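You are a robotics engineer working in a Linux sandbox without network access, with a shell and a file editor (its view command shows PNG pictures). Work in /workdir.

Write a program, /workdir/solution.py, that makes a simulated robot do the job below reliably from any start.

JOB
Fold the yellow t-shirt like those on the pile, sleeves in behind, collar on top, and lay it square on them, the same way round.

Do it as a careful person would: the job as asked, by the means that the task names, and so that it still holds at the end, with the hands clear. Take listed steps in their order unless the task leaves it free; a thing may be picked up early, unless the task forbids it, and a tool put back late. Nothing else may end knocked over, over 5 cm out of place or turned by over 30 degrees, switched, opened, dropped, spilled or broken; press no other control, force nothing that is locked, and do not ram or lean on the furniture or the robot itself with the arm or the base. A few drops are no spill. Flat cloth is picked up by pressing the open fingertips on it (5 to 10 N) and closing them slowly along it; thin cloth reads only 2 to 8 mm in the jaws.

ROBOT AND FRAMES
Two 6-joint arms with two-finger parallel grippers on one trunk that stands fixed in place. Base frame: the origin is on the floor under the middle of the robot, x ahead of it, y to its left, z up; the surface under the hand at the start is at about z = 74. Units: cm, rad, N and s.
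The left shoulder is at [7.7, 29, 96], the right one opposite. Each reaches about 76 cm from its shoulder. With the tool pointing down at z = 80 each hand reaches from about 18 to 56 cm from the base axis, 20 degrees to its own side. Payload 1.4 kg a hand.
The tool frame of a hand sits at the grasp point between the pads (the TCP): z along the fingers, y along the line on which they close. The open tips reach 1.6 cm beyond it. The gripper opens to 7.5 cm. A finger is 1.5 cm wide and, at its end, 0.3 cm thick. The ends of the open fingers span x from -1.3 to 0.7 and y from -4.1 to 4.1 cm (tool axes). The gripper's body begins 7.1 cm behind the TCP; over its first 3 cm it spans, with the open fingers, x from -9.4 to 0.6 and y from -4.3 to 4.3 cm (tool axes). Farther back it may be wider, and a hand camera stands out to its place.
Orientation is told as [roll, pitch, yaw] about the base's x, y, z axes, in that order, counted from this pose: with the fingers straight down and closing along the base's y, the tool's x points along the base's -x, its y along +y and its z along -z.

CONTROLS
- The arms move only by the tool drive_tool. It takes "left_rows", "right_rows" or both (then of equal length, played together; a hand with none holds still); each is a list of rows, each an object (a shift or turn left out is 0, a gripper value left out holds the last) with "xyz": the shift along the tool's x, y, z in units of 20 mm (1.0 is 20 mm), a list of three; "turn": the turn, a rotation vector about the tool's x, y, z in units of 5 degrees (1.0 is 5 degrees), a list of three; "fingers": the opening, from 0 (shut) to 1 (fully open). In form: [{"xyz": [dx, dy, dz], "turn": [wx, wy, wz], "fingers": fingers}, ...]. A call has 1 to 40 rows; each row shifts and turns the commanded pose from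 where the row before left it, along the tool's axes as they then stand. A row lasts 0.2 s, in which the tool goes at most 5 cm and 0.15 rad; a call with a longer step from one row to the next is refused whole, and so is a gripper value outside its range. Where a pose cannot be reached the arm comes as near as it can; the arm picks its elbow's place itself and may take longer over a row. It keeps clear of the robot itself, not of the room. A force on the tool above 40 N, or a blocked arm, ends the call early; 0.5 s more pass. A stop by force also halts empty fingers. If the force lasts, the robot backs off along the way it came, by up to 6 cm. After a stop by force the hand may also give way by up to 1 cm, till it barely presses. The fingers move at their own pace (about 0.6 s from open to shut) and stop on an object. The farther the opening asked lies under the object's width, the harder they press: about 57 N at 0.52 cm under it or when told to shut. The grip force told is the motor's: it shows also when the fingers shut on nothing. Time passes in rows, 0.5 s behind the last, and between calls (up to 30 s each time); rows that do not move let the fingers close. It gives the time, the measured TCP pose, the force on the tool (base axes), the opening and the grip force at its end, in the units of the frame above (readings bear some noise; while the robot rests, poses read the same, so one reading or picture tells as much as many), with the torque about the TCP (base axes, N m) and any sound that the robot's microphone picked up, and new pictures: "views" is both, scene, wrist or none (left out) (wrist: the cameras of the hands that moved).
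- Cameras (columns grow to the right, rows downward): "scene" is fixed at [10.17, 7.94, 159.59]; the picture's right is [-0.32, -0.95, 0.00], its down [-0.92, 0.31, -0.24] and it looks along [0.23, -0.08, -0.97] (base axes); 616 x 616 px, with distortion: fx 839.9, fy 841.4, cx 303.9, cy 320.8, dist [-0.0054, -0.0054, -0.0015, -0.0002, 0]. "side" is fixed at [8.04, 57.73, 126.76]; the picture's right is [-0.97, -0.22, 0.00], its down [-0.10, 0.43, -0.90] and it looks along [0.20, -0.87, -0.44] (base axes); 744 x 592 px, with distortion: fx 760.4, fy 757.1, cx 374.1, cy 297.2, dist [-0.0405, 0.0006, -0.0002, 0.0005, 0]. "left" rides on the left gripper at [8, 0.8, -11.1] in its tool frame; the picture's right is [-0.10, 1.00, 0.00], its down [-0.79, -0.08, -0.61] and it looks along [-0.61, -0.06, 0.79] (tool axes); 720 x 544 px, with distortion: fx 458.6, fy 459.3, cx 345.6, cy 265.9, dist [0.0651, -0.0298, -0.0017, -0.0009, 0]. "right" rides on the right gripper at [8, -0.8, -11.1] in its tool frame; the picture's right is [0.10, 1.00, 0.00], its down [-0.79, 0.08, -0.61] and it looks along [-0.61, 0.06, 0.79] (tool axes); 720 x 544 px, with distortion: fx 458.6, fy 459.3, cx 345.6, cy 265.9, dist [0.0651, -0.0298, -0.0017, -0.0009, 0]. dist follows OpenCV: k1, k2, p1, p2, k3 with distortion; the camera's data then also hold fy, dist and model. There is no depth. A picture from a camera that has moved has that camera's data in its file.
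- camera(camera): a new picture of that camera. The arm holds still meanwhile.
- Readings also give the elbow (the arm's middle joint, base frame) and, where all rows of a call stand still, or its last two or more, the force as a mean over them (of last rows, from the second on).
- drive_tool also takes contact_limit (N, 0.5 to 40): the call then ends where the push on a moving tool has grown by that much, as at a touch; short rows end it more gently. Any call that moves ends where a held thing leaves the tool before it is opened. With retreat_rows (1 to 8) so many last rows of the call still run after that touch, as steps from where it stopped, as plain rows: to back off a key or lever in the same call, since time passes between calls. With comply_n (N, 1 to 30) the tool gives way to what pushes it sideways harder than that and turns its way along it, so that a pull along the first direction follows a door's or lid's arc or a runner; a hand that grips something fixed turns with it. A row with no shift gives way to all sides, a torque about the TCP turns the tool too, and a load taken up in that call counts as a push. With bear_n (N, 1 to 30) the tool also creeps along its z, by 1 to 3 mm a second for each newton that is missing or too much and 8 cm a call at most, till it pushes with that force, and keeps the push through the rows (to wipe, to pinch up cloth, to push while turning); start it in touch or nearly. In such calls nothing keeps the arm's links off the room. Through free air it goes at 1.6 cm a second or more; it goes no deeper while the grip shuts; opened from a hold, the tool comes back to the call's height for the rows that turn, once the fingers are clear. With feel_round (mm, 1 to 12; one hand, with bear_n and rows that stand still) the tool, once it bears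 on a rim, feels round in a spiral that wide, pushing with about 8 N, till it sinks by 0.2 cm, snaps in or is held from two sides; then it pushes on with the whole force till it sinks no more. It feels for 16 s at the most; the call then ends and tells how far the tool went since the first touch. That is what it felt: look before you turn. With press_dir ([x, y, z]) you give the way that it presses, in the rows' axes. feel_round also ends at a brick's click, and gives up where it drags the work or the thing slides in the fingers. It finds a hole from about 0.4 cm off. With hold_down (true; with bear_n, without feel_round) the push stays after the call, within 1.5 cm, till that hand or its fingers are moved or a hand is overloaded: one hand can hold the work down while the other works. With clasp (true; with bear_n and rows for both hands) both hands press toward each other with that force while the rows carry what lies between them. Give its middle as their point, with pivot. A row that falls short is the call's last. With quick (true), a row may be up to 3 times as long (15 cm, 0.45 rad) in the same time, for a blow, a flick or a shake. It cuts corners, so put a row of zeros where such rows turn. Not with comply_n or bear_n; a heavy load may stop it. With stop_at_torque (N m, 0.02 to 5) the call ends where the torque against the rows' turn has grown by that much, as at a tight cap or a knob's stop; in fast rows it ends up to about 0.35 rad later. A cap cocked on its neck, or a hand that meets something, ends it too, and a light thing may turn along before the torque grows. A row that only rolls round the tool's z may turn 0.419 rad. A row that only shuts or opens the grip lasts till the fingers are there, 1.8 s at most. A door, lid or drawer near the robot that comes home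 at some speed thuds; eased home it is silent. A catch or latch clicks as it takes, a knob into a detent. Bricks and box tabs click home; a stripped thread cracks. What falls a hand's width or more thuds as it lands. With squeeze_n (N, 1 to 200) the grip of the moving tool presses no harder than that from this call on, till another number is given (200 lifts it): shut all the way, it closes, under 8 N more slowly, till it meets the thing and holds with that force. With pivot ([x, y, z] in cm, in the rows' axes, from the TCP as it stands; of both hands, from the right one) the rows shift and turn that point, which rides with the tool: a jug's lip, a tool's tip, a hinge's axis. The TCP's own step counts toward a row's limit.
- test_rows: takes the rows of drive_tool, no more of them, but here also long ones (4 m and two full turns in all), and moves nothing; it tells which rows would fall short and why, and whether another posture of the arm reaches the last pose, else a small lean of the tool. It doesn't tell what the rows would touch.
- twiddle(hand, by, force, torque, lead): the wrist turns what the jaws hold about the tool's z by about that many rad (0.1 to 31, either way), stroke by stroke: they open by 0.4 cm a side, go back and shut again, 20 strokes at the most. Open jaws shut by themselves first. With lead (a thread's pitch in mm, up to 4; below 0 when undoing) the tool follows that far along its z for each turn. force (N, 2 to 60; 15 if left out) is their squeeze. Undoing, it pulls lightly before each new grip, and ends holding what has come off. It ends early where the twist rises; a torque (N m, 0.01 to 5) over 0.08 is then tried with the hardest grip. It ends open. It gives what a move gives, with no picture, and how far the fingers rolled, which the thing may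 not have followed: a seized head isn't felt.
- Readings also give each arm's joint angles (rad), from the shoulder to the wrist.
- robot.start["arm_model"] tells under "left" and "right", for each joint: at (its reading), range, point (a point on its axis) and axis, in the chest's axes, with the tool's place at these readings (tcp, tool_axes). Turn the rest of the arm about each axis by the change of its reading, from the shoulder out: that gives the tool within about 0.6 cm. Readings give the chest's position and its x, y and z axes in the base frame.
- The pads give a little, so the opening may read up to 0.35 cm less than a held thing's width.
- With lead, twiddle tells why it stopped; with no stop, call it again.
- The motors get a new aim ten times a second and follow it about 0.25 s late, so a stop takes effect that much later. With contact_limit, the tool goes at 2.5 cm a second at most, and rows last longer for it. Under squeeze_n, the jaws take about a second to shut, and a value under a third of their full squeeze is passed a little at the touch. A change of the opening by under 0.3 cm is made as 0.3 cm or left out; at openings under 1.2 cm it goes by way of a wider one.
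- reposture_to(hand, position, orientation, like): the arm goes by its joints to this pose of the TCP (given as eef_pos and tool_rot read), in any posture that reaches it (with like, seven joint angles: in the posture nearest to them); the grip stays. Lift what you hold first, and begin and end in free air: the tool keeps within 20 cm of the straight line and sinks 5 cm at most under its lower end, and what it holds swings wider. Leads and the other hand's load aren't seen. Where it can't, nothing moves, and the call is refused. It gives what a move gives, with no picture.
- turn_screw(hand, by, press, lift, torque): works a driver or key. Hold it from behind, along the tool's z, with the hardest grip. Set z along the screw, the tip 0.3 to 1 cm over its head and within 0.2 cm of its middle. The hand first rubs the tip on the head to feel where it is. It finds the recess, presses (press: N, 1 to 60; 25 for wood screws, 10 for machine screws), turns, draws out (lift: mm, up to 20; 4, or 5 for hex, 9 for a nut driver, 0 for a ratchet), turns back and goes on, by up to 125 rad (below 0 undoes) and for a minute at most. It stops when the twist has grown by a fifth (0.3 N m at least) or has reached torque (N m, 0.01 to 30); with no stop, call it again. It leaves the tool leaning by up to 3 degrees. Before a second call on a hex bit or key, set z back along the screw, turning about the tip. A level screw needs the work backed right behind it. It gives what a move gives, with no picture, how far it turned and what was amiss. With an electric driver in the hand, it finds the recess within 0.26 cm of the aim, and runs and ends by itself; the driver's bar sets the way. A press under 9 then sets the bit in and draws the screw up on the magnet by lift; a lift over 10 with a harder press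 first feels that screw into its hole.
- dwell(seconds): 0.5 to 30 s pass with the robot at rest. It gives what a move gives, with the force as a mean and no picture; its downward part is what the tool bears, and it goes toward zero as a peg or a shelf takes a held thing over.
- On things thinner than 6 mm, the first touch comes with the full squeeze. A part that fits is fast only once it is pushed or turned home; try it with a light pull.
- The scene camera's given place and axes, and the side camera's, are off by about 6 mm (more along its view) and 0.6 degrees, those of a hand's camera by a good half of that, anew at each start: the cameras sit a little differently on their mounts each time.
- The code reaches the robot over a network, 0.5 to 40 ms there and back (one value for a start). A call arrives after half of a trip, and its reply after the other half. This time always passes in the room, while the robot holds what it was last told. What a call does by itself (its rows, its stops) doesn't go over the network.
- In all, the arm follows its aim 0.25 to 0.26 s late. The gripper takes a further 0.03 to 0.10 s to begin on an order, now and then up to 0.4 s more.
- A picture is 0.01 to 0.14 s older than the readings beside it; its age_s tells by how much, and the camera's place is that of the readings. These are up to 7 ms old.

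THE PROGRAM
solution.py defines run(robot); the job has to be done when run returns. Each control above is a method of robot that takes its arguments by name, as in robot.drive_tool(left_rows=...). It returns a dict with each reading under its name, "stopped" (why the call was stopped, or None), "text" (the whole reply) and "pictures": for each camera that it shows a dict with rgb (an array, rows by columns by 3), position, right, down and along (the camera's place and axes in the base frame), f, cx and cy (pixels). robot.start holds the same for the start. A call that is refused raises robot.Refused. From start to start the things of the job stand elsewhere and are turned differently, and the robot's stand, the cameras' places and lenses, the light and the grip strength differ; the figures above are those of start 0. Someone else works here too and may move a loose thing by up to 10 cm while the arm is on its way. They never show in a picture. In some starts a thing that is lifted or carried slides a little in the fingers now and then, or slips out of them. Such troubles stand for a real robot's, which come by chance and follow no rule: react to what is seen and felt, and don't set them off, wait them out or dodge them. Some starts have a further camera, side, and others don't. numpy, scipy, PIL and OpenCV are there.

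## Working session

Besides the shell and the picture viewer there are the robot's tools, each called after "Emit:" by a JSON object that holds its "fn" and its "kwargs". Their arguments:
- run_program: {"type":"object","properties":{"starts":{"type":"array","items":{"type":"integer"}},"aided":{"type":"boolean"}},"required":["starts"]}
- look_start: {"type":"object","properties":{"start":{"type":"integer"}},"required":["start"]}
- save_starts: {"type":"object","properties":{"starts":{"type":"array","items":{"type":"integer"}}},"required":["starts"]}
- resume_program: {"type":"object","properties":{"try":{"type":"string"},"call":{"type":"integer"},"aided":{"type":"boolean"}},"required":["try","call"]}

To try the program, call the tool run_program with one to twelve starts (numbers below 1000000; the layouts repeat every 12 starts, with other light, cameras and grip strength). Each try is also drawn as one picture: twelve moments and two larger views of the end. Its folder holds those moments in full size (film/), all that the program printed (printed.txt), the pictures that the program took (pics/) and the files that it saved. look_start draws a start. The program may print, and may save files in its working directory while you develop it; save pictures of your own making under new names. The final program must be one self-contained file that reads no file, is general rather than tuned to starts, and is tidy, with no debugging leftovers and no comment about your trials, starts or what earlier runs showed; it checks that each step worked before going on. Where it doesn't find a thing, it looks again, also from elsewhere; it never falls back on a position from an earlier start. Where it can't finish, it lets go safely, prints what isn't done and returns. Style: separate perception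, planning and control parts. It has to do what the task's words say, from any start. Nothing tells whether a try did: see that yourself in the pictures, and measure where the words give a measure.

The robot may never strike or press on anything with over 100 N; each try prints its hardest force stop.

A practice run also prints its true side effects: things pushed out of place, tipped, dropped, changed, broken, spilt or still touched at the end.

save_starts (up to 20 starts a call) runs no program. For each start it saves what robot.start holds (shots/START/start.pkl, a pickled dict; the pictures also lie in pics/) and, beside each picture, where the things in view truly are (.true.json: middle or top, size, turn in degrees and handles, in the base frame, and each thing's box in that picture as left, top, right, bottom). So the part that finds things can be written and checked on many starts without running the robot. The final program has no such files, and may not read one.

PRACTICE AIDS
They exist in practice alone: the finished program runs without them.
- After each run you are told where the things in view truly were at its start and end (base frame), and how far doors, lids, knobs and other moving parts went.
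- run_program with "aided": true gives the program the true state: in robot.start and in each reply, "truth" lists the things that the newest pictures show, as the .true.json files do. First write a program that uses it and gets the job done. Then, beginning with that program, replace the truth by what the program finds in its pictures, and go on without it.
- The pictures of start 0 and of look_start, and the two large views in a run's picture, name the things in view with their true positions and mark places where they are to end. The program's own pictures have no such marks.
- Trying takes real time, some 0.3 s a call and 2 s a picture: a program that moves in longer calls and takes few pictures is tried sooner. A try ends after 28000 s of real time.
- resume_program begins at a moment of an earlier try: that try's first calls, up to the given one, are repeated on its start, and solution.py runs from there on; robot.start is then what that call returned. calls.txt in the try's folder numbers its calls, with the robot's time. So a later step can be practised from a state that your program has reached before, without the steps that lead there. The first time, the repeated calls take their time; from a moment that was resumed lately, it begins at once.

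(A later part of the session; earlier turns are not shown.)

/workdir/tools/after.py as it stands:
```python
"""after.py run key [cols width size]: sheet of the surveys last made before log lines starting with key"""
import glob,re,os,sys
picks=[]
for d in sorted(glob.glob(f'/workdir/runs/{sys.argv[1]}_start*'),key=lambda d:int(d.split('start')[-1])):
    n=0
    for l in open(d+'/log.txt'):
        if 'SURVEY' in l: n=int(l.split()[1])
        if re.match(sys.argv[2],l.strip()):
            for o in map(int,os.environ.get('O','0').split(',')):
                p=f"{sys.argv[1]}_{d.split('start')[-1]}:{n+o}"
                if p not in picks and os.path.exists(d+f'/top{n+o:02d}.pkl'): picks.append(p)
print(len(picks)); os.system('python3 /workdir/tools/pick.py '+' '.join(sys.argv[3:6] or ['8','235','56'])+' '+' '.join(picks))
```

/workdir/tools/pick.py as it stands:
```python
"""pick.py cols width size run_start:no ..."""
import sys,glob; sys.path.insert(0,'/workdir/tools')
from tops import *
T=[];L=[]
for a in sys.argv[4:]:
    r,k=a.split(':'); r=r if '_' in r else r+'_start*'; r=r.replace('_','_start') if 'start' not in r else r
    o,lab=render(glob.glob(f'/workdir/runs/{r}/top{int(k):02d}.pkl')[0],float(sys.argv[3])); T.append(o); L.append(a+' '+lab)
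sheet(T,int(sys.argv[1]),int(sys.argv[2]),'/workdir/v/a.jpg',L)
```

```bash
cd /workdir; for s in 48 49 50 51 52 53 54 55 56 58; do echo "== $s"; grep -E 'WIDTHS|STRIP|HALVE|PACKET|overhang|FINAL|FLAP|weak|FLAT' runs/105_start$s/log.txt | awk '/FLAT/{buf=$0; next} {buf=buf"\n"$0} /FINAL|PACKET.*xx/{print buf; buf=""} END{print buf}' | cut -c1-140; done 2>&1 | grep -v '^$' | head -210
```

```text
== 48
  FLAT (42.0,2.1,181) folds[] misfit 0.25 [40. 37.] None
  WIDTHS 18.5/17.2 20.6/20.6 14.3/16.8 14.2/14.2 14.2/14.1 14.0/14.4
  FLAP [ 8.2 20.5] 8.1 SleeveFlap
  WIDTHS 8.6/17.2 8.2/20.6 8.1/16.8 8.2/14.2 8.1/14.3 7.9/14.4
  FLAP [  7.3 -20.5] 8.1 SleeveFlap
  WIDTHS 9.0/8.7 8.9/8.8 8.7/9.3 8.5/9.7 8.2/10.1 8.0/10.7
  STRIP (42.4,2.5,184) size [38.7 18.5] h0.6 fill 0.95 stray 0.9
  HALVE (27.6,1.3,4) held [14.9  0.2] hem [ 0.  -0.7] 18.6
  PACKET (47.2,2.2,5) size [19.8 18.9] h1.5 fill 0.94 stray 0.4 [-0.1  0.3]
  overhang [0.3 0. ] bites [3.9 3.6]
  FINAL (37.2,-35.4,342) size [18.7 18.6] h8.5 fill 0.95 stray 0.3 [-0.1  0. ] 1.0 edges 0.5 [-0.2  0.5]
== 49
  FLAT (41.3,12.2,180) folds[] misfit 0.27 [41. 53.] None
  WIDTHS 17.9/18.5 20.7/22.3 15.0/17.9 14.4/14.1 14.2/14.3 14.1/14.2
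  FLAP [ 7.7 20.5] 8.1 SleeveFlap
  WIDTHS 7.7/18.5 7.6/22.3 7.5/17.9 8.0/14.1 12.5/14.3 8.9/14.2
  FLAP [  8.2 -22.1] 8.6 SleeveFlap
  WIDTHS 8.0/9.2 7.7/8.6 7.6/8.1 8.1/8.4 12.5/8.5 8.9/8.3
  FLAP [-13.4  12.5] 7.9 HemFlap
  weak right 0.0
  weak right 0.0
  weak right 0.0
  WIDTHS 7.9/9.1 8.1/8.6 7.8/8.3 8.4/8.5 10.1/8.5 10.7/8.6
  FLAP [-14.6  11.5] 7.8 HemFlap
  weak left 0.0
  WIDTHS 8.0/8.0 8.8/8.2 9.0/8.7 9.0/9.1 8.9/9.5 8.5/10.0
  STRIP (43.0,12.0,184) size [38.2 18.3] h0.6 fill 0.93 stray 0.6
  HALVE (29.3,11.6,4) held [13.7 -0.6] hem [-0.7 -0.7] 17.0
  PACKET (46.1,11.5,3) size [17.2 20.7] h1.5 fill 0.93 stray 0.5 [0.4 0.8]
  weak right 0.0
== 50
  FLAT (42.5,9.6,176) folds[] misfit 0.42 [53. 58.] None
  WIDTHS 18.6/19.3 21.7/22.0 17.6/18.6 14.3/14.8 14.4/14.8 14.7/14.2
  FLAP [ 7.8 21.6] 8.1 SleeveFlap
  WIDTHS 6.6/19.1 7.0/21.9 7.4/18.6 7.5/14.8 7.8/14.8 8.4/14.2
  FLAP [  6.9 -21.7] 8.8 SleeveFlap
  WIDTHS 6.6/9.5 7.0/8.9 7.4/8.6 7.7/8.6 8.1/8.5 8.5/9.2
  STRIP (43.1,10.3,174) size [38.1 17.1] h0.6 fill 0.93 stray 0.5
  HALVE (28.3,11.9,354) held [14.9 -0.1] hem [ 0.  -0.2] 17.5
  PACKET (48.1,9.7,354) size [19.9 19. ] h1.5 fill 0.90 stray 0.7 [-0.5  0.4]
  overhang [0.5 0.7] bites [4.1 4.3]
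  FINAL (30.1,-24.1,8) size [17.2 17.9] h9.0 fill 0.92 stray 0.3 [-0.8  0.8] 4.0 edges 2.2 [ 0.4 -0.3]
== 51
  FLAT (42.7,5.8,181) folds[] misfit 0.28 [49. 41.] None
  WIDTHS 18.3/17.3 21.6/19.3 17.1/18.2 13.9/14.4 14.1/13.8 14.2/13.9
  FLAP [ 8.  21.5] 8.1 SleeveFlap
  WIDTHS 8.2/17.3 8.0/19.3 7.9/18.1 9.7/14.4 11.9/13.8 13.2/13.9
  FLAP [  4.2 -20.3] 8.3 SleeveFlap
  weak left 0.09
  WIDTHS 8.5/8.9 8.6/8.4 8.4/9.2 10.1/9.7 12.3/10.2 13.7/11.1
  FLAP [-17.3  13.7] 7.1 HemFlap
  WIDTHS 8.6/8.6 8.4/8.4 8.1/9.2 7.7/9.7 7.4/10.5 7.1/11.6
  STRIP (43.4,6.8,185) size [37.8 18. ] h0.6 fill 0.94 stray 1.0
  HALVE (28.8,5.3,5) held [14.6  0.2] hem [ 0.6 -0.8] 18.4
  PACKET (48.4,7.0,3) size [18.3 19.1] h1.5 fill 0.93 stray 0.7 [-0.3  1.1]
  overhang [ 0.9 -0. ] bites [4.5 3.6]
  FINAL (38.3,-31.4,342) size [18.4 19.6] h9.0 fill 0.88 stray 0.5 [-1.1 -0.3] 11.0 edges 3.3 [0.4 2.2]
  weak left 0.0
== 52
  FLAT (42.7,-0.9,178) folds[] misfit 0.29 [44. 14.] None
  WIDTHS 17.5/15.7 20.7/16.6 17.6/16.8 14.1/14.1 14.3/14.0 13.6/14.2
  FLAP [ 6.8 20.5] 8.1 SleeveFlap
  WIDTHS 8.4/15.7 8.8/16.6 9.4/16.8 9.6/14.1 10.3/14.0 11.3/14.2
  FLAP [  4.1 -16.7] 7.1 SleeveFlap
  WIDTHS 8.4/8.7 8.9/7.5 9.5/6.8 9.7/6.5 10.4/9.7 11.3/9.2
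  FLAP [-18.1  11.3] 7.1 HemFlap
  WIDTHS 8.5/8.5 8.9/7.3 9.1/6.9 9.2/6.6 9.0/9.9 7.9/9.5
  FLAP [-14.5 -11.3] 7.5 HemFlap
  weak left 0.0
  weak left 0.0
  weak left 0.0
  WIDTHS 8.5/8.5 8.9/7.5 9.1/7.1 9.2/7.0 9.0/8.1 7.9/10.0
  STRIP (43.4,-1.1,179) size [37.4 18. ] h0.6 fill 0.90 stray 0.9
  HALVE (28.9,-0.9,359) held [14.5 -0. ] hem [1.1 1.1] 18.0
  PACKET (49.0,0.0,359) size [18.8 18.8] h1.5 fill 0.94 stray 0.7 [0.3 0.8]
  overhang [0.5 0.1] bites [4.1 3.7]
  FINAL (35.0,-37.4,17) size [19.7 17.7] h8.5 fill 0.91 stray 0.2 [-0.9 -0.6] 10.0 edges 2.8 [1.3 0.5]
  FLAT (40.9,-1.4,179) folds[] misfit 0.20 [17. 43.] None
  WIDTHS 15.4/18.8 17.7/20.4 14.7/14.7 13.9/14.5 14.2/14.3 14.5/14.2
  FLAP [ 4.6 17.8] 8.1 SleeveFlap
  WIDTHS 8.9/18.8 9.2/20.4 9.9/14.7 11.0/14.4 12.1/14.3 13.4/14.2
  FLAP [  7.9 -20.2] 7.1 SleeveFlap
  WIDTHS 10.7/6.1 10.4/6.3 10.5/6.6 11.3/6.7 12.1/6.9 13.6/6.8
  FLAP [-18.7  13.6] 8.9 HemFlap
  WIDTHS 10.7/6.1 10.5/6.3 10.3/6.6 10.3/6.7 10.1/7.1 9.5/7.1
  STRIP (41.3,-3.4,181) size [38.5 17. ] h0.6 fill 0.97 stray 0.8
  HALVE (26.0,-3.5,1) held [15.3 -0.2] hem [ 0.5 -0.8] 17.1
  PACKET (47.1,-4.0,4) size [19.6 17.9] h1.5 fill 0.94 stray 0.3 [-0.7  2.1]
  overhang [ 0.8 -0.2] bites [4.4 3.6]
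  FINAL (35.5,-36.9,8) size [19.6 18.1] h8.5 fill 0.94 stray 0.7 [-0.3 -0.3] 3.0 edges 1.0 [-0.3  2. ]
== 53
  FLAT (41.4,-1.3,179) folds[] misfit 0.25 [51. 25.] None
  WIDTHS 18.1/19.3 21.9/18.3 17.2/14.6 14.4/14.4 14.3/14.3 14.4/14.4
  FLAP [ 7.3 21.8] 8.1 SleeveFlap
  WIDTHS 8.9/19.3 9.0/18.1 8.8/14.6 9.4/14.4 10.4/14.2 11.4/14.3
  FLAP [ 11.1 -19.1] 7.5 SleeveFlap
  WIDTHS 9.9/6.5 9.6/6.8 9.1/6.8 9.6/6.8 10.6/6.5 11.4/6.5
  STRIP (41.9,-3.2,177) size [39.3 17.5] h0.6 fill 0.92 stray 0.8
  HALVE (26.3,-2.2,357) held [15.6 -0.2] hem [-0.1 -0.2] 18.0
  PACKET (46.7,-3.3,354) size [19.2 18.5] h1.5 fill 0.94 stray 0.5 [-0.8  2. ]
  overhang [0.3 0.1] bites [3.9 3.7]
  FINAL (28.5,-41.0,3) size [18.5 17.6] h8.5 fill 0.93 stray 0.2 [-1.2 -0.5] 0.0 edges 1.5 [-0.1  2.5]
== 54
  FLAT (45.9,6.9,171) folds[] misfit 0.52 [54. 51.] None
  WIDTHS 18.4/20.2 22.0/20.7 18.2/14.4 13.9/14.0 13.9/13.7 14.1/13.7
  FLAP [ 8.4 21.9] 8.1 SleeveFlap
  WIDTHS 7.8/20.2 8.3/20.6 8.4/14.3 8.9/13.9 11.7/13.7 14.1/13.7
  FLAP [  9.8 -20.8] 7.9 SleeveFlap
  WIDTHS 8.6/8.7 8.6/8.4 8.6/8.5 9.0/8.3 11.9/8.2 14.1/8.0
  FLAP [-16.8  14.1] 8.1 HemFlap
  weak right 0.0
  WIDTHS 8.9/8.0 8.9/8.1 8.6/8.5 8.3/8.7 7.9/8.9 7.5/8.9
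  STRIP (47.0,6.7,173) size [37.5 17. ] h0.6 fill 0.96 stray 1.0
  HALVE (32.6,8.8,353) held [14.6 -0.4] hem [ 0.5 -0.3] 17.6
  PACKET (51.7,6.7,347) size [18.7 18.7] h1.5 fill 0.93 stray 0.4 [-0.3  1.5]
  overhang [ 1.2 -0.1] bites [4.8 3.6]
  FINAL (47.6,-22.9,343) size [21.3 18.3] h8.5 fill 0.84 stray 0.7 [-2.2 -0. ] 4.0 edges 4.1 [1.7 2.3]
  FLAT (45.4,5.9,173) folds[] misfit 0.47 [17. 58.] None
  WIDTHS 14.5/20.9 17.1/21.8 17.5/14.5 13.7/14.2 13.9/13.9 14.2/13.5
  FLAP [ 3.2 18.1] 8.1 SleeveFlap
  WIDTHS 9.0/20.9 8.9/21.8 8.9/14.4 9.9/14.2 10.9/13.9 13.5/13.5
  FLAP [  9.8 -22.3] 7.5 SleeveFlap
  WIDTHS 10.7/7.5 10.2/7.4 9.8/7.6 10.5/7.5 11.4/7.4 13.6/7.2
  FLAP [-18.4  13.6] 8.7 HemFlap
  weak right 0.0
  WIDTHS 11.6/6.2 11.7/6.5 10.9/7.1 10.1/7.4 9.4/8.0 8.5/8.3
  STRIP (47.6,4.0,178) size [37.1 17.9] h0.6 fill 0.95 stray 0.8
  HALVE (32.9,5.0,358) held [14.8 -0.4] hem [0.3 0.2] 17.0
  PACKET (52.2,4.5,354) size [18.1 18.7] h1.5 fill 0.94 stray 0.2 [-0.1  1.4]
  overhang [0.9 0.6] bites [4.5 4.2]
  FINAL (49.6,-23.9,341) size [18.3 19.6] h8.5 fill 0.88 stray 0.6 [ 0.1 -0.3] 2.0 edges 1.5 [0.1 1.8]
== 55
  FLAT (42.2,9.9,179) folds[] misfit 0.30 [57. 49.] None
  WIDTHS 18.8/18.7 22.0/21.8 17.3/17.8 14.3/13.8 14.1/14.3 14.0/14.4
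  FLAP [ 7.2 21.9] 8.1 SleeveFlap
  WIDTHS 8.1/18.6 8.8/22.1 9.5/18.2 10.4/14.1 11.1/14.6 11.7/14.5
  FLAP [  8.6 -22. ] 7.1 SleeveFlap
  WIDTHS 8.3/7.8 9.0/7.4 9.5/7.4 10.4/7.2 11.2/11.3 11.7/12.1
  FLAP [-14.9 -13. ] 8.1 HemFlap
  WIDTHS 7.7/8.2 8.7/8.0 9.7/7.9 10.7/8.1 11.6/8.1 12.5/8.4
  FLAP [-18.3  12.5] 8.1 HemFlap
  WIDTHS 8.0/7.8 8.7/7.7 9.2/7.9 9.5/8.1 9.4/8.4 8.9/9.1
  STRIP (44.5,9.2,181) size [38.2 17.9] h0.6 fill 0.92 stray 0.9
  HALVE (30.4,9.5,1) held [14.1 -0.6] hem [-0.6 -0.8] 17.9
  PACKET (49.1,9.2,4) size [20.5 19.5] h1.5 fill 0.87 stray 0.3 [0.3 1.5]
  overhang [ 1.4 -1.9] bites [4.7 3.2]
  FINAL (31.5,-26.2,12) size [19.4 18.8] h8.5 fill 0.88 stray 0.2 [-0.7  0.8] 5.0 edges 2.0 [1. 1.]
== 56
  FLAT (42.4,5.6,178) folds[] misfit 0.23 [47. 32.] None
  WIDTHS 19.1/16.9 20.6/19.4 17.9/16.5 13.8/13.7 14.0/13.9 14.1/14.7
  FLAP [ 6.1 20.4] 8.1 SleeveFlap
  WIDTHS 8.0/16.9 7.9/19.4 7.5/16.5 8.2/13.7 9.1/13.9 9.5/14.5
  FLAP [  5.4 -19.4] 8.3 SleeveFlap
  WIDTHS 8.0/9.3 8.0/9.3 7.5/9.9 8.2/10.4 9.1/11.2 9.5/12.3
  FLAP [-19.1 -12.1] 7.1 HemFlap
  weak left 0.0
  WIDTHS 6.6/10.3 7.2/10.3 7.2/9.9 7.9/9.9 9.1/9.6 9.9/8.9
  FLAP [-18.7   9.8] 7.1 HemFlap
  WIDTHS 6.6/10.2 7.2/10.2 7.5/9.9 7.8/9.9 7.6/9.6 7.2/9.0
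  STRIP (44.2,6.8,176) size [37.8 17.5] h0.6 fill 0.95 stray 1.0
  HALVE (29.6,7.6,356) held [14.6  0.1] hem [ 0.3 -0.4] 17.1
  PACKET (48.6,6.5,354) size [19.2 19. ] h1.5 fill 0.95 stray 0.5 [-0.6 -0. ]
  overhang [1.  0.5] bites [4.6 4.1]
  FINAL (47.1,-25.3,358) size [18.7 18.9] h8.5 fill 0.96 stray 0.6 [-0.1  0.5] 4.0 edges 1.5 [-0.3 -0. ]
== 58
  FLAT (51.4,22.3,166) folds[] misfit 0.33 [49. 27.] None
  WIDTHS 20.4/16.5 20.0/19.4 14.7/13.8 14.1/13.9 14.2/14.0 14.0/14.3
  FLAP [10.2 20.6] 8.1 SleeveFlap
  WIDTHS 7.5/16.5 7.3/19.4 6.5/13.8 7.8/13.9 9.0/14.0 9.6/14.2
  FLAP [  5.7 -19.3] 8.9 SleeveFlap
```

```bash
cd /workdir; O=0,1 python3 tools/after.py 105 'FLAP.*Hem' 9 210 50; for s in 49 52 54 56 58; do grep -A14 'HemFlap' runs/105_start$s/log.txt | grep -E 'FLAP|pinch|close|weak|HELD|w0\.' | cut -c1-150 | head -24; echo; done
```

```text
25
  FLAP [-13.4  12.5] 7.9 HemFlap
  pinch {'right': (array([53.8,  1.8]), 0.0, array([27., 14.]))} 0.32
  close right [0.3 0. ] 0.49
t=469.6 (18s) r:[54.2 1.6 73.9] e[1.2 0.1 0. ] 3.2d F[-2. -4. 6.] w0.0  
  weak right 0.0
t=477.6 (16s) r:[53.5 2.2 73.8] e[1. 0.1 0. ] 3.3d F[-4. -5. 7.] w0.0  
  weak right 0.0
  FLAP [-14.6  11.5] 7.8 HemFlap
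  pinch {'left': (array([55. ,  2.8]), 0.0, array([43., 22.]))} 0.74
  close left [-0.1  0.3] 0.29
t=506.6 (16s) l:[55.4 1.9 74.4] e[ 1.1 -0.4 0.1] 4.9d F[ 2. -3. 6.] w0.0  
  weak left 0.0
t=514.5 (18s) l:[54.6 2.6 74.4] e[ 1. -0.4 0.1] 5.2d F[ 1. -4. 7.] w0.16  
  HELD [0.16] 0.0
t=518.0 (16s) l:[57.8 5.3 75.2] e[-0.3 0.2 -0.6] 1.2d F[-4. 2. 2.] w0.16  

  FLAP [-18.1  11.3] 7.1 HemFlap
  pinch {'right': (array([ 59.6, -10.7]), 0.0, array([22., 10.]))} 0.2
  close right [-0.1  0.1] 0.54
t=445.0 (20s) r:[ 59.8 -10.8 74.4] e[ 0.4 -0.1 -0. ] 2.0d F[ 2. -0. 6.] w0.19  
  HELD [0.19] 0.0
t=448.2 (16s) r:[59.6 -7.4 75.8] e[ 0.2 0.6 -0.3] 1.9d F[-4. -2. -0.] w0.15  
  FLAP [-14.5 -11.3] 7.5 HemFlap
  pinch {'left': (array([56.5,  8.1]), 0.0, array([ 26., -14.]))} 0.3
  close left [ 0.  -0.1] 0.35
t=466.3 (14s) l:[57.1 8.4 74.1] e[1.5 0.2 0.1] 3.5d F[1. 2. 9.] w0.0  
  weak left 0.0
t=474.3 (12s) l:[55.4 8.3 74. ] e[0.2 0.5 0. ] 1.6d F[2. 2. 7.] w0.0  
  weak left 0.0
  FLAP [-18.7  13.6] 8.9 HemFlap
  pinch {'right': (array([ 58.5, -13.2]), 0.0, array([16.,  8.]))} 0.12
  close right [-0.3 -0.1] 0.72
t=982.4 (15s) r:[ 58.9 -13.2 74.3] e[ 1.  0.1 -0. ] 1.8d F[ 2. -2. 6.] w0.28  
  HELD [0.28] 0.0
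t=985.3 (13s) r:[57.8 -9.2 75.1] e[ 0.1 0.2 -0.6] 1.5d F[ 4. 3. -1.] w0.28  

  FLAP [-16.8  14.1] 8.1 HemFlap
  pinch {'right': (array([59.7, -7.6]), 0.0, array([23.,  7.]))} 0.21
  close right [-0.3 -0.4] 0.66
t=543.3 (16s) r:[59.9 -7.7 74. ] e[ 1.2 0.1 -0.1] 2.0d F[-2. -2. 6.] w0.0  
  weak right 0.0
t=551.4 (15s) r:[59.9 -6.6 74. ] e[ 1.2 0.3 -0.1] 2.2d F[ 2. -0. 10.] w0.16  
  HELD [0.16] 0.0
t=554.5 (13s) r:[62.2 -1. 75.6] e[ 0.4 0.6 -0.5] 1.4d F[-6. -4. 1.] w0.16  
  FLAP [-18.4  13.6] 8.7 HemFlap
  pinch {'right': (array([61.1, -7.9]), -30.0, array([29., -6.]))} 1.87
  close right [-0.3 -0.1] 0.55
t=905.6 (14s) r:[61.9 -7.7 74. ] e[ 1.5 0.2 -0.1] 2.5d F[-5. -4. 5.] w0.0  
  weak right 0.0
t=913.6 (17s) r:[61.3 -6.7 74.1] e[ 1.5 0.4 -0.1] 2.8d F[-4. -4. 7.] w0.19  
  HELD [0.19] 0.0
t=916.5 (11s) r:[62.6 -2.9 75.5] e[ 0.6 0.4 -0.3] 2.0d F[-3. -2. 2.] w0.19  

  FLAP [-19.1 -12.1] 7.1 HemFlap
  pinch {'left': (array([60.8, 15.3]), 0.0, array([ 21., -11.]))} 0.2
  close left [-0.3  0.4] 0.62
t=328.9 (19s) l:[61.4 15.7 74.1] e[ 1.4 0.5 -0.1] 2.4d F[3. 1. 8.] w0.0  
  weak left 0.0
t=336.8 (27s) l:[61. 14.8 74.1] e[ 1.4 0.3 -0.1] 2.5d F[3. 1. 8.] w0.2  
  HELD [0.2] 0.0
t=339.9 (17s) l:[59.5 11. 75.1] e[ 0.  0.1 -0.7] 1.0d F[ 2. -1. -0.] w0.2  
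  FLAP [-18.7   9.8] 7.1 HemFlap
  pinch {'right': (array([59.9, -2.7]), 0.0, array([33., 15.]))} 0.43
  close right [0.1 0.3] 0.48
t=358.9 (16s) r:[60.6 -3. 74.1] e[ 1.6 -0.  0. ] 3.7d F[-2. -2. 7.] w0.17  
  HELD [0.17] 0.0
t=361.8 (18s) r:[60.1 -0.5 75.5] e[ 0.6 0.1 -0.3] 2.0d F[-4. -1. 1.] w0.17  

  FLAP [-18.7 -11.8] 7.1 HemFlap
  pinch {'left': (array([67.9, 27. ]), 0.0, array([ 39., -29.]))} 0.72
  close left [0.1 0.8] 0.42
t=659.7 (20s) l:[68.4 27.4 74.7] e[ 1.4 0.1 -0. ] 4.3d F[2. 3. 6.] w0.0  
  weak left 0.0
t=667.6 (18s) l:[67.9 27.3 74.6] e[ 1.4 0.2 -0. ] 4.1d F[2. 1. 6.] w0.0  
  weak left 0.0
  FLAP [-22.4 -10.2] 7.1 HemFlap
  pinch {'left': (array([71.3, 24.7]), 20.0, array([ 46., -14.]))} 1.43
  close left [-0.3  0.1] 0.29
t=705.2 (17s) l:[71.9 25.4 74.7] e[ 0.5 0.3 -0. ] 2.0d F[3. 2. 4.] w0.0  
  weak left 0.0
t=713.2 (19s) l:[71.2 24.7 74.7] e[ 0.3 0.1 -0. ] 2.0d F[2. 2. 5.] w0.0  
  weak left 0.0
  FLAP [-20.6  11.1] 7.1 HemFlap
  pinch {'left': (array([66.5,  7.9]), -60.0, array([ 35., -33.]))} 5.28
  close left [0.1 1.3] 0.47
t=768.2 (17s) l:[66.8 7.6 74.8] e[ 1.2 -1. -0. ] 3.8d F[-6. 1. 7.] w0.34  
  HELD [0.34] 0.0
t=770.8 (13s) l:[64.9 10.7 75. ] e[ 0.6 -0.3 -1.1] 1.0d F[-5. 2. 4.] w0.33  
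```

View /workdir/v/a.jpg

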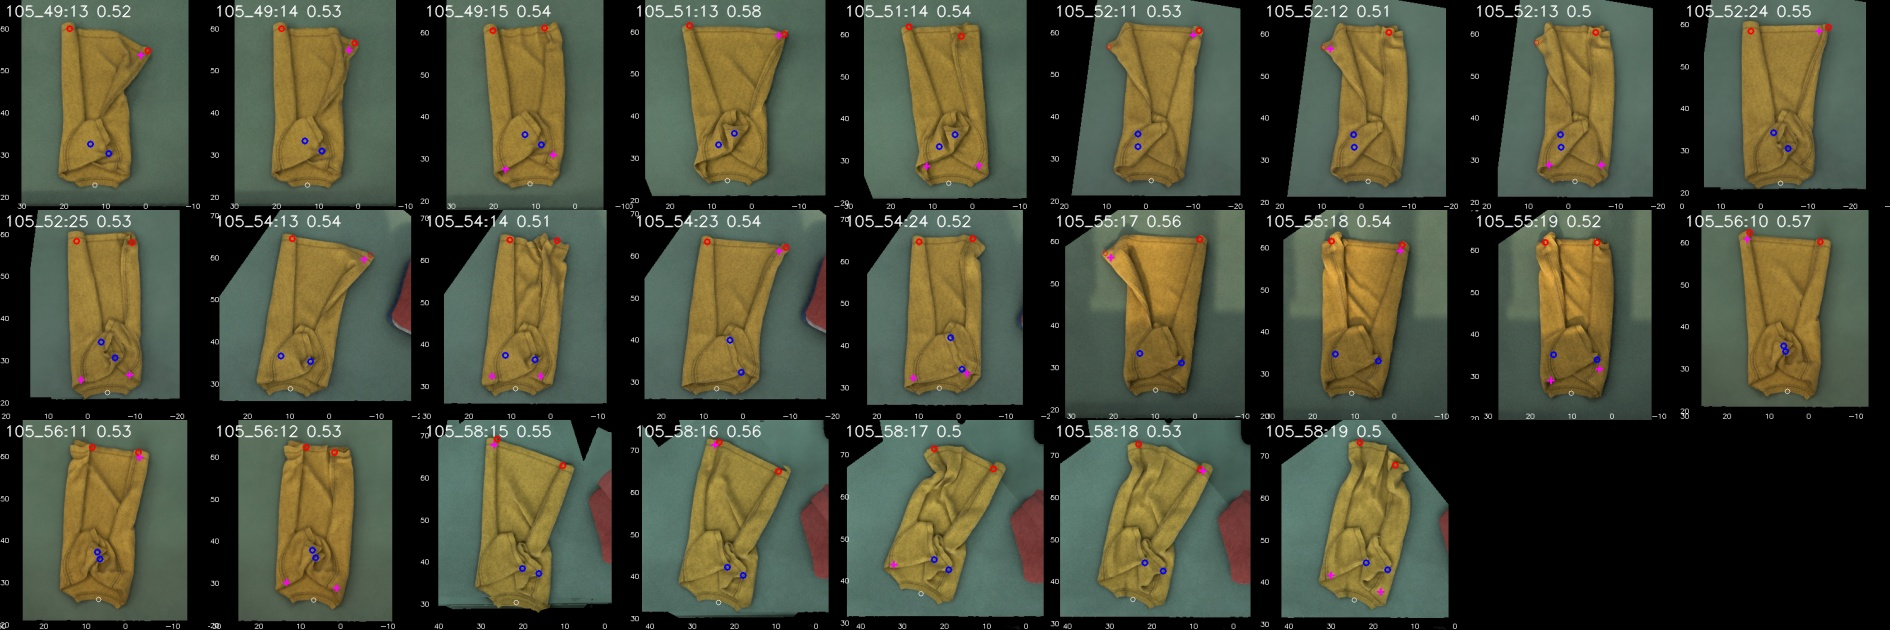

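```bash
cd /workdir; for s in 48 50 51 52 53 54 55 56; do echo == $s; awk '/overhang/,/STEP inspect/' runs/105_start$s/log.txt | grep -E 'pinch|HELD|violation|l:.*r:' | grep -v -E 'w[45]\.[0-9]+ r' | cut -c1-175; grep FINAL runs/105_start$s/log.txt | cut -c1-120; done
```

```text
== 48
  pinch {'left': (array([51.2,  8.1]), 0.0, array([  1., -14.])), 'right': (array([52.1, -3.2]), -2.0, array([11., 15.]))} 0.11
  HELD [0.67, 0.5] 13.8
t=501.1 (95s) l:[ 28.2 -25.3 96.8] e[ 0.1 -0.1 -0.7] 0.9d F[ 0. -0. 0.] w0.64 r:[ 23.5 -37.9 96.8] e[ 0.  0.2 -0.7] 0.9d F[ 2. -0. 2.] w0.45  
t=504.8 (40s) l:[ 43.7 -30.4 82.2] e[ 0.2 -0. -0.3] 0.9d F[-0. 1. 3.] w0.64 r:[ 38.2 -43.1 81.9] e[-0.5 0.2 -0.4] 1.3d F[-2. 2. 1.] w0.45  
t=510.3 (40s) l:[ 43.9 -30.5 82.1] e[ 0.5 -0.1 -0.4] 0.5d F[ 0. -1. 1.] w2.55 r:[ 38.7 -43.4 81.9] e[-0. -0. -0.4] 0.5d F[ 0. -0. 1.] w2.55  
t=512.6 (15s) l:[ 44.8 -28.  88.1] e[ 0.3 -0.3 -0.6] 0.9d F[ 0. 1. -2.] w2.55 r:[ 37.9 -46.3 88.1] e[ 0.2 -0.1 -0.6] 0.8d F[-0. -1. -2.] w2.55  
  FINAL (37.2,-35.4,342) size [18.7 18.6] h8.5 fill 0.95 stray 0.3 [-0.1  0. ] 1.0 edges 0.5 [-0.2  0.5]
== 50
  pinch {'left': (array([53.1, 14.3]), 1.0, array([  5., -15.])), 'right': (array([52.1,  4.1]), -3.0, array([25., 11.]))} 0.3
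  HELD [0.68, 0.53] 12.7
  violation 0.37
t=537.6 (70s) l:[ 18.4 -19.7 96.5] e[-0. -0.2 -0.7] 1.1d F[-0. 2. -1.] w0.63 r:[ 19. -32.2 96.9] e[-0.2 -0.1 -0.7] 0.9d F[1. 0. 1.] w0.48  
t=541.6 (31s) l:[ 34.9 -17.8 81.9] e[ 0.2 0.4 -0.5] 0.9d F[-0. 1. 1.] w0.61 r:[ 34.7 -31.1 82. ] e[-0.6 -0.1 -0.4] 1.3d F[-1. 1. -0.] w0.46  
t=547.1 (34s) l:[ 35. -17.9 81.8] e[ 0.2 0.2 -0.6] 0.7d F[ 0. -0. 1.] w2.52 r:[ 35. -31.1 82. ] e[-0.3 -0.1 -0.4] 1.0d F[-1. 0. 1.] w2.46  
t=549.4 (13s) l:[ 34.8 -15.3 87.9] e[ 0.2 -0.1 -0.7] 1.0d F[ 2. -0. -2.] w2.52 r:[ 35.5 -34.3 88. ] e[ 0.1 -0.3 -0.6] 1.5d F[-1. -0. -1.] w2.46  
  FINAL (30.1,-24.1,8) size [17.2 17.9] h9.0 fill 0.92 stray 0.3 [-0.8  0.8] 4.0 edges 2.2 [ 0.4 -0.3]
== 51
  pinch {'left': (array([51.8, 12.3]), 0.0, array([  1., -14.])), 'right': (array([52.4,  1.2]), -2.0, array([17., 15.]))} 0.16
  HELD [0.75, 0.36] 13.6
t=580.7 (68s) l:[ 32.7 -21.3 95.6] e[ 0.1 -0.4 -0.6] 1.4d F[-3. 3. -1.] w0.72 r:[ 25.8 -32.6 95.4] e[-0.1 -0. -0.6] 1.7d F[ 1. -0. 0.] w0.36  
t=584.8 (39s) l:[ 45.6 -28.  82.1] e[ 0.1 -0.1 -0.4] 0.7d F[-4. 6. 2.] w0.72 r:[ 38. -39.3 81.9] e[-0.6 0.2 -0.4] 0.8d F[ 1. -0. 1.] w0.36  
t=586.1 (13s) l:[ 45.7 -28.  81.9] e[ 0.2 -0.1 -0.6] 0.8d F[-2. 3. -0.] w2.52 r:[ 38.2 -39.4 81.9] e[-0.3 0.1 -0.3] 0.7d F[-1. 0. 1.] w2.46  
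t=588.4 (12s) l:[ 47.3 -25.4 87.8] e[ 0.2 -0.1 -0.7] 0.8d F[ 1. -1. -2.] w2.52 r:[ 37.1 -42.3 88.2] e[ 0.2 -0.2 -0.5] 1.7d F[-0. 0. -1.] w2.46  
  FINAL (38.3,-31.4,342) size [18.4 19.6] h9.0 fill 0.88 stray 0.5 [-1.1 -0.3] 11.0 edges 3.3 [0.4 2.2]
== 52
  pinch {'left': (array([52.9,  5.3]), 2.0, array([ 12., -14.])), 'right': (array([52.8, -5.5]), -1.0, array([ 6., 14.]))} 0.11
  HELD [0.62, 0.62] 13.2
t=570.7 (61s) l:[ 23.4 -31.8 95.8] e[-0.1 -0.1 -0.7] 1.0d F[-0. -1. 1.] w0.56 r:[ 25.4 -44.5 95.6] e[ 0.2 0.1 -0.7] 1.4d F[1. 0. 0.] w0.53  
t=574.4 (29s) l:[ 38.4 -29.5 81.9] e[-0.3 0.3 -0.6] 0.9d F[-0. -2. 1.] w0.56 r:[ 40.3 -42.5 82.2] e[-0.  0.4 -0.3] 1.2d F[-2. 2. 0.] w0.53  
t=579.9 (31s) l:[ 38.5 -29.7 82. ] e[-0.2 0.1 -0.5] 0.5d F[-2. 0. 0.] w2.45 r:[ 40.4 -42.6 82.1] e[ 0.1 0.2 -0.4] 0.9d F[-1. 2. 1.] w2.54  
t=582.2 (12s) l:[ 38.3 -27.1 87.8] e[-0.1 -0.2 -0.6] 1.0d F[ 1. -0. -2.] w2.45 r:[ 40.9 -45.9 88. ] e[ 0.2 -0. -0.7] 1.0d F[ 0. -1. -1.] w2.54  
  pinch {'left': (array([51.,  1.]), 2.0, array([ 13., -13.])), 'right': (array([51.8, -8.7]), -1.0, array([ 5., 15.]))} 0.17
  HELD [0.65, 0.78] 12.2
t=1078.4 (56s) l:[ 23.1 -31.5 97.3] e[-0.2 0.2 -0.3] 1.1d F[ 0. 1. -0.] w0.47 r:[ 24.2 -42.7 96.9] e[-0.1 0.6 -0.3] 1.6d F[-0. 2. -2.] w0.74  
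t=1082.1 (27s) l:[ 39. -30.6 82.2] e[-0.3 -0.2 -0.3] 0.8d F[-3. 5. 1.] w0.47 r:[ 40.3 -42.3 82.2] e[-0.1 0.2 -0.3] 0.9d F[-3. 3. 0.] w0.74  
t=1087.7 (28s) l:[ 39.1 -30.6 82.2] e[-0.2 -0.2 -0.3] 0.9d F[-1. 2. 0.] w2.45 r:[ 40.4 -42.5 82.1] e[-0. -0. -0.4] 0.5d F[-2. 1. 1.] w2.54  
t=1090.0 (12s) l:[ 38.8 -27.7 87.9] e[-0.2 -0.2 -0.6] 1.0d F[ 0. 0. -2.] w2.45 r:[ 40.7 -45.7 88. ] e[ 0.1 -0.1 -0.7] 0.5d F[ 1. 0. -1.] w2.54  
  FINAL (35.0,-37.4,17) size [19.7 17.7] h8.5 fill 0.91 stray 0.2 [-0.9 -0.6] 10.0 edges 2.8 [1.3 0.5]
  FINAL (35.5,-36.9,8) size [19.6 18.1] h8.5 fill 0.94 stray 0.7 [-0.3 -0.3] 3.0 edges 1.0 [-0.3  2. ]
== 53
  pinch {'left': (array([51.3,  1.6]), 1.0, array([  5., -15.])), 'right': (array([50.2, -9.2]), 0.0, array([ 1., 14.]))} 0.09
  HELD [0.65, 0.6] 13.2
t=504.7 (83s) l:[ 18.4 -34.4 95.2] e[ 0.3 0.1 -0.6] 2.0d F[-1. 2. -0.] w0.49 r:[ 17.8 -47.5 96.1] e[-0.4 0.3 -0.6] 1.6d F[-1. 3. -2.] w0.52  
  violation 0.26
t=508.7 (46s) l:[ 32.5 -34.  82.2] e[-0.6 -0.3 0.2] 1.2d F[-0. -1. 1.] w0.49 r:[ 33.6 -46.9 81.6] e[-0.3 0. -0.4] 0.3d F[-1. 2. 2.] w0.52  
t=509.6 (10s) l:[ 32.8 -33.9 82.1] e[-0.4 -0.1 0.1] 1.2d F[ 0. -0. 2.] w2.5 r:[ 33.7 -47.  81.4] e[-0.2 -0.1 -0.6] 0.3d F[-2. 2. 0.] w2.52  
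t=511.9 (13s) l:[ 32.7 -31.3 88. ] e[-0.2 -0.5 -0.4] 1.0d F[ 1. -0. -2.] w2.5 r:[ 34.1 -50.3 87.2] e[ 0. -0.2 -0.7] 0.6d F[ 0. -0. -1.] w2.52  
  FINAL (28.5,-41.0,3) size [18.5 17.6] h8.5 fill 0.93 stray 0.2 [-1.2 -0.5] 0.0 edges 1.5 [-0.1  2.5]
== 54
  pinch {'left': (array([56.6, 10.5]), 2.0, array([ 15., -18.])), 'right': (array([54.2,  0.4]), -2.0, array([15., 11.]))} 0.28
t=629.6 (6s) l:[57.4 14.1 79.6] e[0.1 0.6 0.1] 2.0d F[0. 0. 1.] w6.1 r:[53.6 -1.8 79.9] e[-0.1 0.1 0.4] 1.3d F[-3. -2. -0.] w4.9  
t=630.4 (0s) l:[57.5 13.7 79.6] e[0.3 0.2 0.1] 0.9d F[ 1. -0. 2.] w6.1 r:[53.7 -2. 79.8] e[ 0.1 -0.1 0.3] 0.3d F[-4. -2. 0.] w4.9  
  HELD [0.58, 0.5] 12.7
t=648.8 (42s) l:[ 41.4 -14.2 96. ] e[ 0.3 -0.2 -0.6] 1.1d F[-2. 2. -1.] w0.54 r:[ 36.9 -26.3 95.6] e[ 0.3 -0.3 -0.6] 2.0d F[2. 0. 0.] w0.5  
t=652.8 (24s) l:[ 55.6 -19.3 82. ] e[ 0.5 0.1 -0.5] 1.1d F[-4. 4. 2.] w0.54 r:[ 50. -30.6 81.8] e[-0.4 0.4 -0.4] 1.6d F[-2. 1. 1.] w0.48  
t=653.7 (7s) l:[ 55.6 -19.3 82. ] e[ 0.5 0.1 -0.5] 1.1d F[-3. 3. 0.] w2.54 r:[ 50.3 -30.7 81.8] e[-0.  0.3 -0.4] 0.9d F[-1. 0. 0.] w2.48  
t=656.0 (11s) l:[ 56.9 -16.4 87.7] e[ 0.3 0.1 -0.6] 0.9d F[ 1. -1. -1.] w2.54 r:[ 49.5 -33.6 87.9] e[ 0.4 0.1 -0.6] 1.0d F[ 0. 0. -2.] w2.48  
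  pinch {'left': (array([56.2,  8.6]), 2.0, array([ 17., -16.])), 'right': (array([55.1, -1.1]), -2.0, array([14., 13.]))} 0.3
  HELD [0.67, 0.66] 12.2
t=1006.8 (46s) l:[ 41.7 -14.2 95.3] e[ 0.4 0. -0.6] 0.9d F[-4. 3. -0.] w0.62 r:[ 37.2 -25.3 95. ] e[ 0.3 0.2 -0.7] 1.6d F[ 1. -0. 1.] w0.48  
t=1010.6 (29s) l:[ 54.9 -19.4 81.9] e[ 0.1 0.1 -0.6] 0.5d F[-4. 5. 2.] w0.62 r:[ 49.9 -30.4 81.8] e[-0.4 0.3 -0.5] 0.9d F[-2. 1. 1.] w0.46  
t=1011.8 (9s) l:[ 55. -19.5 82.1] e[ 0.2 -0. -0.4] 0.7d F[-5. 4. 1.] w2.53 r:[ 50.1 -30.6 81.8] e[-0.1 0.1 -0.5] 0.4d F[-2. 0. 1.] w2.46  
t=1014.2 (13s) l:[ 56.1 -16.6 87.7] e[ 0.2 0. -0.7] 0.8d F[ 1. -0. -1.] w2.53 r:[ 49.5 -33.6 88. ] e[ 0.4 -0.1 -0.6] 1.4d F[ 1. 1. -1.] w2.46  
  FINAL (47.6,-22.9,343) size [21.3 18.3] h8.5 fill 0.84 stray 0.7 [-2.2 -0. ] 4.0 edges 4.1 [1.7 2.3]
  FINAL (49.6,-23.9,341) size [18.3 19.6] h8.5 fill 0.88 stray 0.6 [ 0.1 -0.3] 2.0 edges 1.5 [0.1 1.8]
== 55
  pinch {'left': (array([53.4, 14.5]), 0.0, array([  1., -14.])), 'right': (array([54.2,  4.9]), -3.0, array([23., 15.]))} 0.31
  HELD [0.82, 0.72] 12.0
  violation 0.59
t=726.0 (71s) l:[ 19.3 -22.7 97.5] e[ 0. -0.2 -0.7] 1.1d F[-1. 4. -1.] w0.49 r:[ 20.4 -34.3 97.3] e[-0.2 -0. -0.7] 1.9d F[ 0. -0. 0.] w0.68  
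t=730.0 (35s) l:[ 36.2 -20.1 81.7] e[ 0.  0.2 -0.6] 1.8d F[-2. 3. 1.] w0.49 r:[ 36.9 -32.  81.9] e[-0.5 0.1 -0.4] 0.9d F[-2. 1. 1.] w0.62  
t=735.5 (30s) l:[ 36.2 -20.3 81.8] e[ 0.1 -0.1 -0.5] 0.9d F[-2. 2. 1.] w2.5 r:[ 37.3 -32.1 81.9] e[-0.1 0.1 -0.4] 0.3d F[ 1. -0. -1.] w2.54  
t=737.8 (15s) l:[ 35.9 -17.7 87.9] e[ 0.1 -0.3 -0.6] 1.0d F[ 0. -0. -2.] w2.5 r:[ 37.9 -35.2 88. ] e[ 0.2 -0. -0.7] 1.1d F[-1. -0. -2.] w2.54  
  FINAL (31.5,-26.2,12) size [19.4 18.8] h8.5 fill 0.88 stray 0.2 [-0.7  0.8] 5.0 edges 2.0 [1. 1.]
== 56
  pinch {'left': (array([53.1, 10.8]), 1.0, array([  5., -15.])), 'right': (array([52.2,  0.9]), -2.0, array([13., 13.]))} 0.18
  HELD [0.7, 0.67] 12.3
t=453.0 (65s) l:[ 36.4 -19.  96. ] e[ 0.3 -0.3 -0.6] 1.4d F[-2. 2. -1.] w0.62 r:[ 35. -31.  95.8] e[ 0.2 -0.1 -0.7] 0.5d F[1. 1. 1.] w0.67  
t=457.3 (32s) l:[ 52.1 -20.2 81.6] e[ 0.5 0.1 -0.4] 1.4d F[-5. 4. 2.] w0.62 r:[ 50.6 -32.4 81.3] e[ 0.2 0.2 -0.6] 1.3d F[-3. 1. 2.] w0.67  
t=462.8 (41s) l:[ 52.2 -20.1 81.4] e[ 0.4 0.1 -0.5] 1.3d F[-2. 2. 1.] w2.52 r:[ 50.5 -32.4 81.3] e[ 0.1 0.1 -0.7] 1.2d F[-2. -0. 0.] w2.46  
t=465.1 (18s) l:[ 52.4 -17.5 87.2] e[ 0.2 -0.1 -0.7] 1.3d F[ 1. -1. -2.] w2.52 r:[ 50.1 -35.5 87.3] e[ 0.  0. -0.7] 0.8d F[ 1. 0. -2.] w2.46  
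  FINAL (47.1,-25.3,358) size [18.7 18.9] h8.5 fill 0.96 stray 0.6 [-0.1  0.5] 4.0 edges 1.5 [-0.3 -0. ]
```

```bash
cd /workdir; python3 tools/pick.py 6 310 36 105_51:16 105_51:17 105_52:15 105_52:16 105_54:16 105_54:17 105_55:21 105_55:22 105_50:14 105_50:15 105_53:13 105_53:14
```

```text
(no output)
```

View /workdir/v/a.jpg

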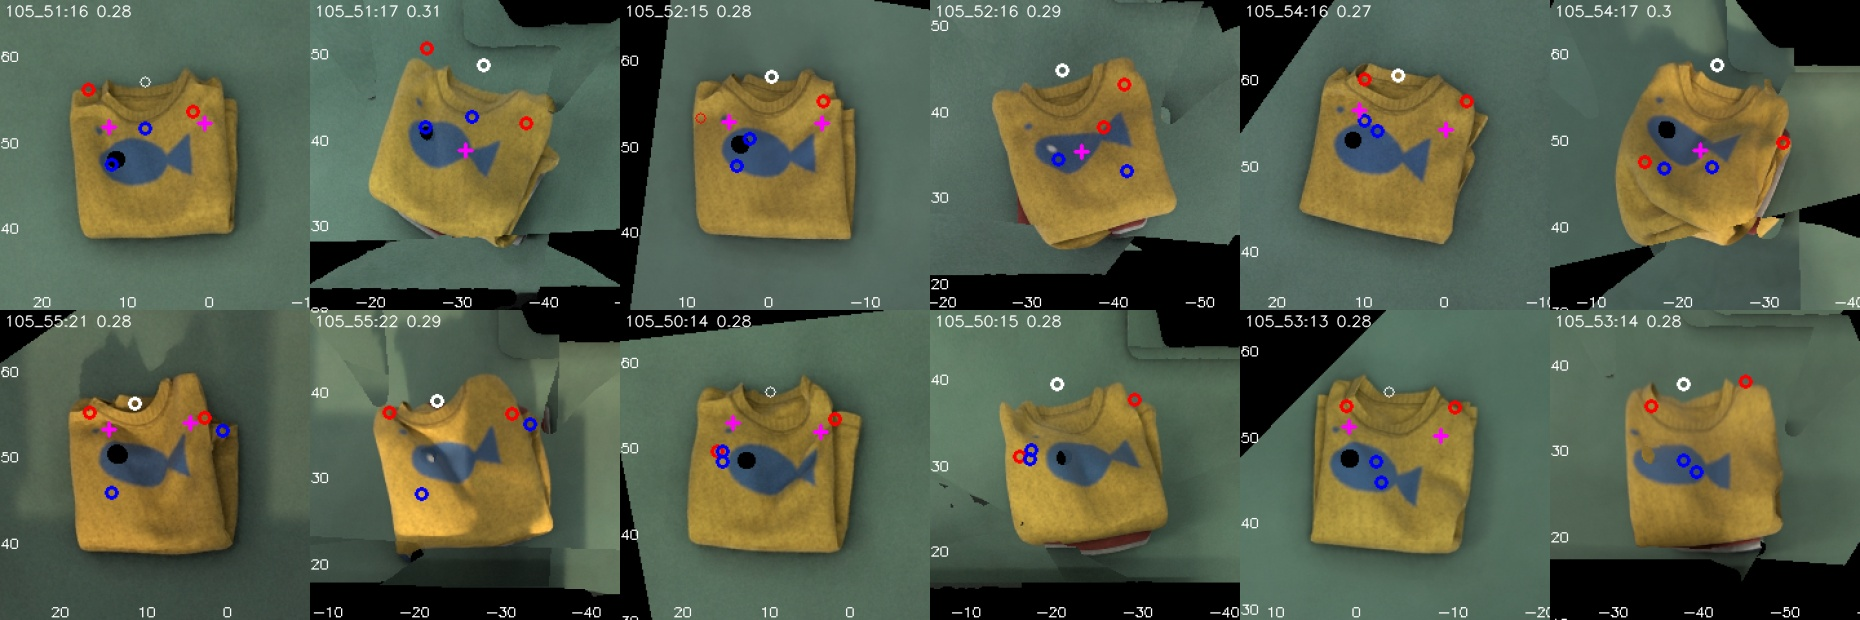

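```bash
cd /workdir; cat tools/seq.py; python3 tools/seq.py 105 57 59 && cp v/a.jpg v/b.jpg; grep -E 'LAY|TROUBLE|SHORTER|RELANE|option|APEX|ENDS|AGAIN|FLAT|SURVEY' runs/105_start57/log.txt | cut -c1-110 | sed 's/cpu.*//' | tr '\n' ';' | sed 's/  */ /g; s/; SURVEY/\nS/g'
```

```text
"""seq.py run starts...: the surveys before each lay, labelled with the lay that follows"""
import sys,glob,re; sys.path.insert(0,'/workdir/tools')
from tops import *
import os
T=[];L=[]
skip=os.environ.get('SKIP','A').split(',')
for s in sys.argv[2:]:
    d=f'/workdir/runs/{sys.argv[1]}_start{s}'; n=0; lab={}
    for l in open(d+'/log.txt'):
        if l.startswith('  SURVEY'): n=int(l.split()[1])
        if l.startswith('  LAY '): lab[n]={'tip':'A','apex':'D','ends':'B','side':'C','hem':'H','shoulders':'S'}[l.split()[1]]
        if l.startswith('  FLAT'): lab.setdefault(n,'flat')
        if l.startswith('  TROUBLE') and n in lab: lab[n]+='!'
    prev=''
    for n,k in lab.items():
        if not (k in skip and prev in skip+['']):
            o,x=render(f'{d}/top{n:02d}.pkl',float(os.environ.get('SIZE',62))); T.append(o); L.append(f'{s}:{n} {prev}>{k} {x}')
        prev=k
sheet(T,int(os.environ.get('COLS',7)),int(os.environ.get('W',275)),'/workdir/v/a.jpg',L)
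 SURVEY 1 area 264 t 4.5 
S 2 area 294 t 79.9 
S 3 area 267 t 85.2 ; LAY tip (40.5,-7.5,70)
S 4 area 499 t 115.8 ; LAY tip (40.5,-7.5,70)
S 5 area 543 t 144.6 ; ENDS 36.2 0.5; LAY ends (30.0,13.5,0) 1.1
S 6 area 706 t 208.5 ; option shoulders 1.6 43 0.99; option side 11.5 118 0.84; option side 2.0 -62 0.84; LAY shoulders (33.0,7.5,0) 3.9; RELANE (33.0,7.5,0)
S 7 area 965 t 251.6 ; FLAT (44.2,7.4,189) folds[] misfit 1.51 [22. 36.] None; AGAIN 0.35 34.9; option hem 1.4 10 0.99; option side 14.4 -100 0.89; option side 12.1 -71 0.92; option side 26.8 109 0.92; option side 56.9 80 0.89; LAY hem (30.0,9.0,0) 1.1; RELANE (30.0,9.0,0); TROUBLE a move ended early: stopped in row 22 (right hand): the held thing left the tool; the commanded pose
S 8 area 943 t 303.5 ; option side 55.8 88 1.0; option side 3.2 -92 1.0; LAY side (25.5,9.0,355) 9.7; RELANE (25.5,6.0,0)
S 9 area 955 t 377.6 ; option shoulders 11.3 71 1.0; option side 38.3 138 0.62; option side 1.9 -42 0.62; APEX 30.5 2.0; LAY apex (30.0,6.0,0) 2.2; RELANE (30.0,6.0,0)
S 10 area 746 t 442.6 ; option side 17.1 120 1.0; option side 2.6 -60 1.0; LAY side (25.5,9.0,355) 9.7; RELANE (25.5,6.0,0)
S 11 area 905 t 506.2 ; option side 19.9 126 0.8; option side 1.4 -54 0.8; APEX 29.8 1.0; LAY apex (30.0,6.0,0) 2.2; RELANE (30.0,6.0,0)
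S 12 area 840 t 571.0 ; LAY tip (40.5,-7.5,70)
S 13 area 526 t 602.2 ; LAY tip (40.5,-7.5,70)
S 14 area 410 t 633.0 ; ENDS 34.8 0.0; LAY ends (30.0,13.5,0) 1.1
S 15 area 501 t 675.2 ; APEX 26.7 0.3; LAY apex (30.0,6.0,0) 2.2
S 16 area 828 t 718.7 ; APEX 31.7 0.2; LAY apex (30.0,6.0,0) 2.2; RELANE (30.0,6.0,0)
S 17 area 706 t 763.9 ; option side 9.0 114 0.93; option side 3.4 -66 0.93; LAY side (28.5,9.0,355) 12.7; TROUBLE a pinch took no hold
S 18 area 708 t 814.7 ; option side 7.2 110 0.87; option side 9.1 -70 0.87; LAY tip (40.5,-7.5,70)
S 19 area 393 t 846.4 ; LAY tip (40.5,-7.5,70)
S 20 area 509 t 875.2 ; ENDS 35.2 0.1; LAY ends (30.0,13.5,0) 1.1
S 21 area 810 t 917.1 ; option hem 82.4 -176 0.97; option side 2.3 -67 1.01; option side 34.5 -102 0.86; option side 63.7 78 0.86; option side 4.3 113 1.01; LAY side (25.5,9.0,355) 14.4; RELANE (25.5,4.5,0)
S 22 area 1105 t 980.9 ; option shoulders 2.4 -75 1.02; option side 9.6 33 0.99; option side 63.6 -147 0.99; LAY shoulders (33.0,7.5,0) 3.9; RELANE (33.0,7.5,0)
S 23 area 1007 t 1025.1 ; FLAT (44.9,10.2,190) folds[] misfit 1.31 [51. 10.] None; AGAIN 0.38 35.2; option shoulders 0.3 3 1.09; LAY shoulders (33.0,7.5,0) 3.9; RELANE (33.0,7.5,0)
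S 24 area 1040 t 1065.2 ; FLAT (45.2,9.6,188) folds[] misfit 1.09 [42. 20.] None; AGAIN 0.42 37.0; option shoulders 0.2 0 1.09; LAY shoulders (33.0,7.5,0) 3.9; RELANE (33.0,7.5,0);
```

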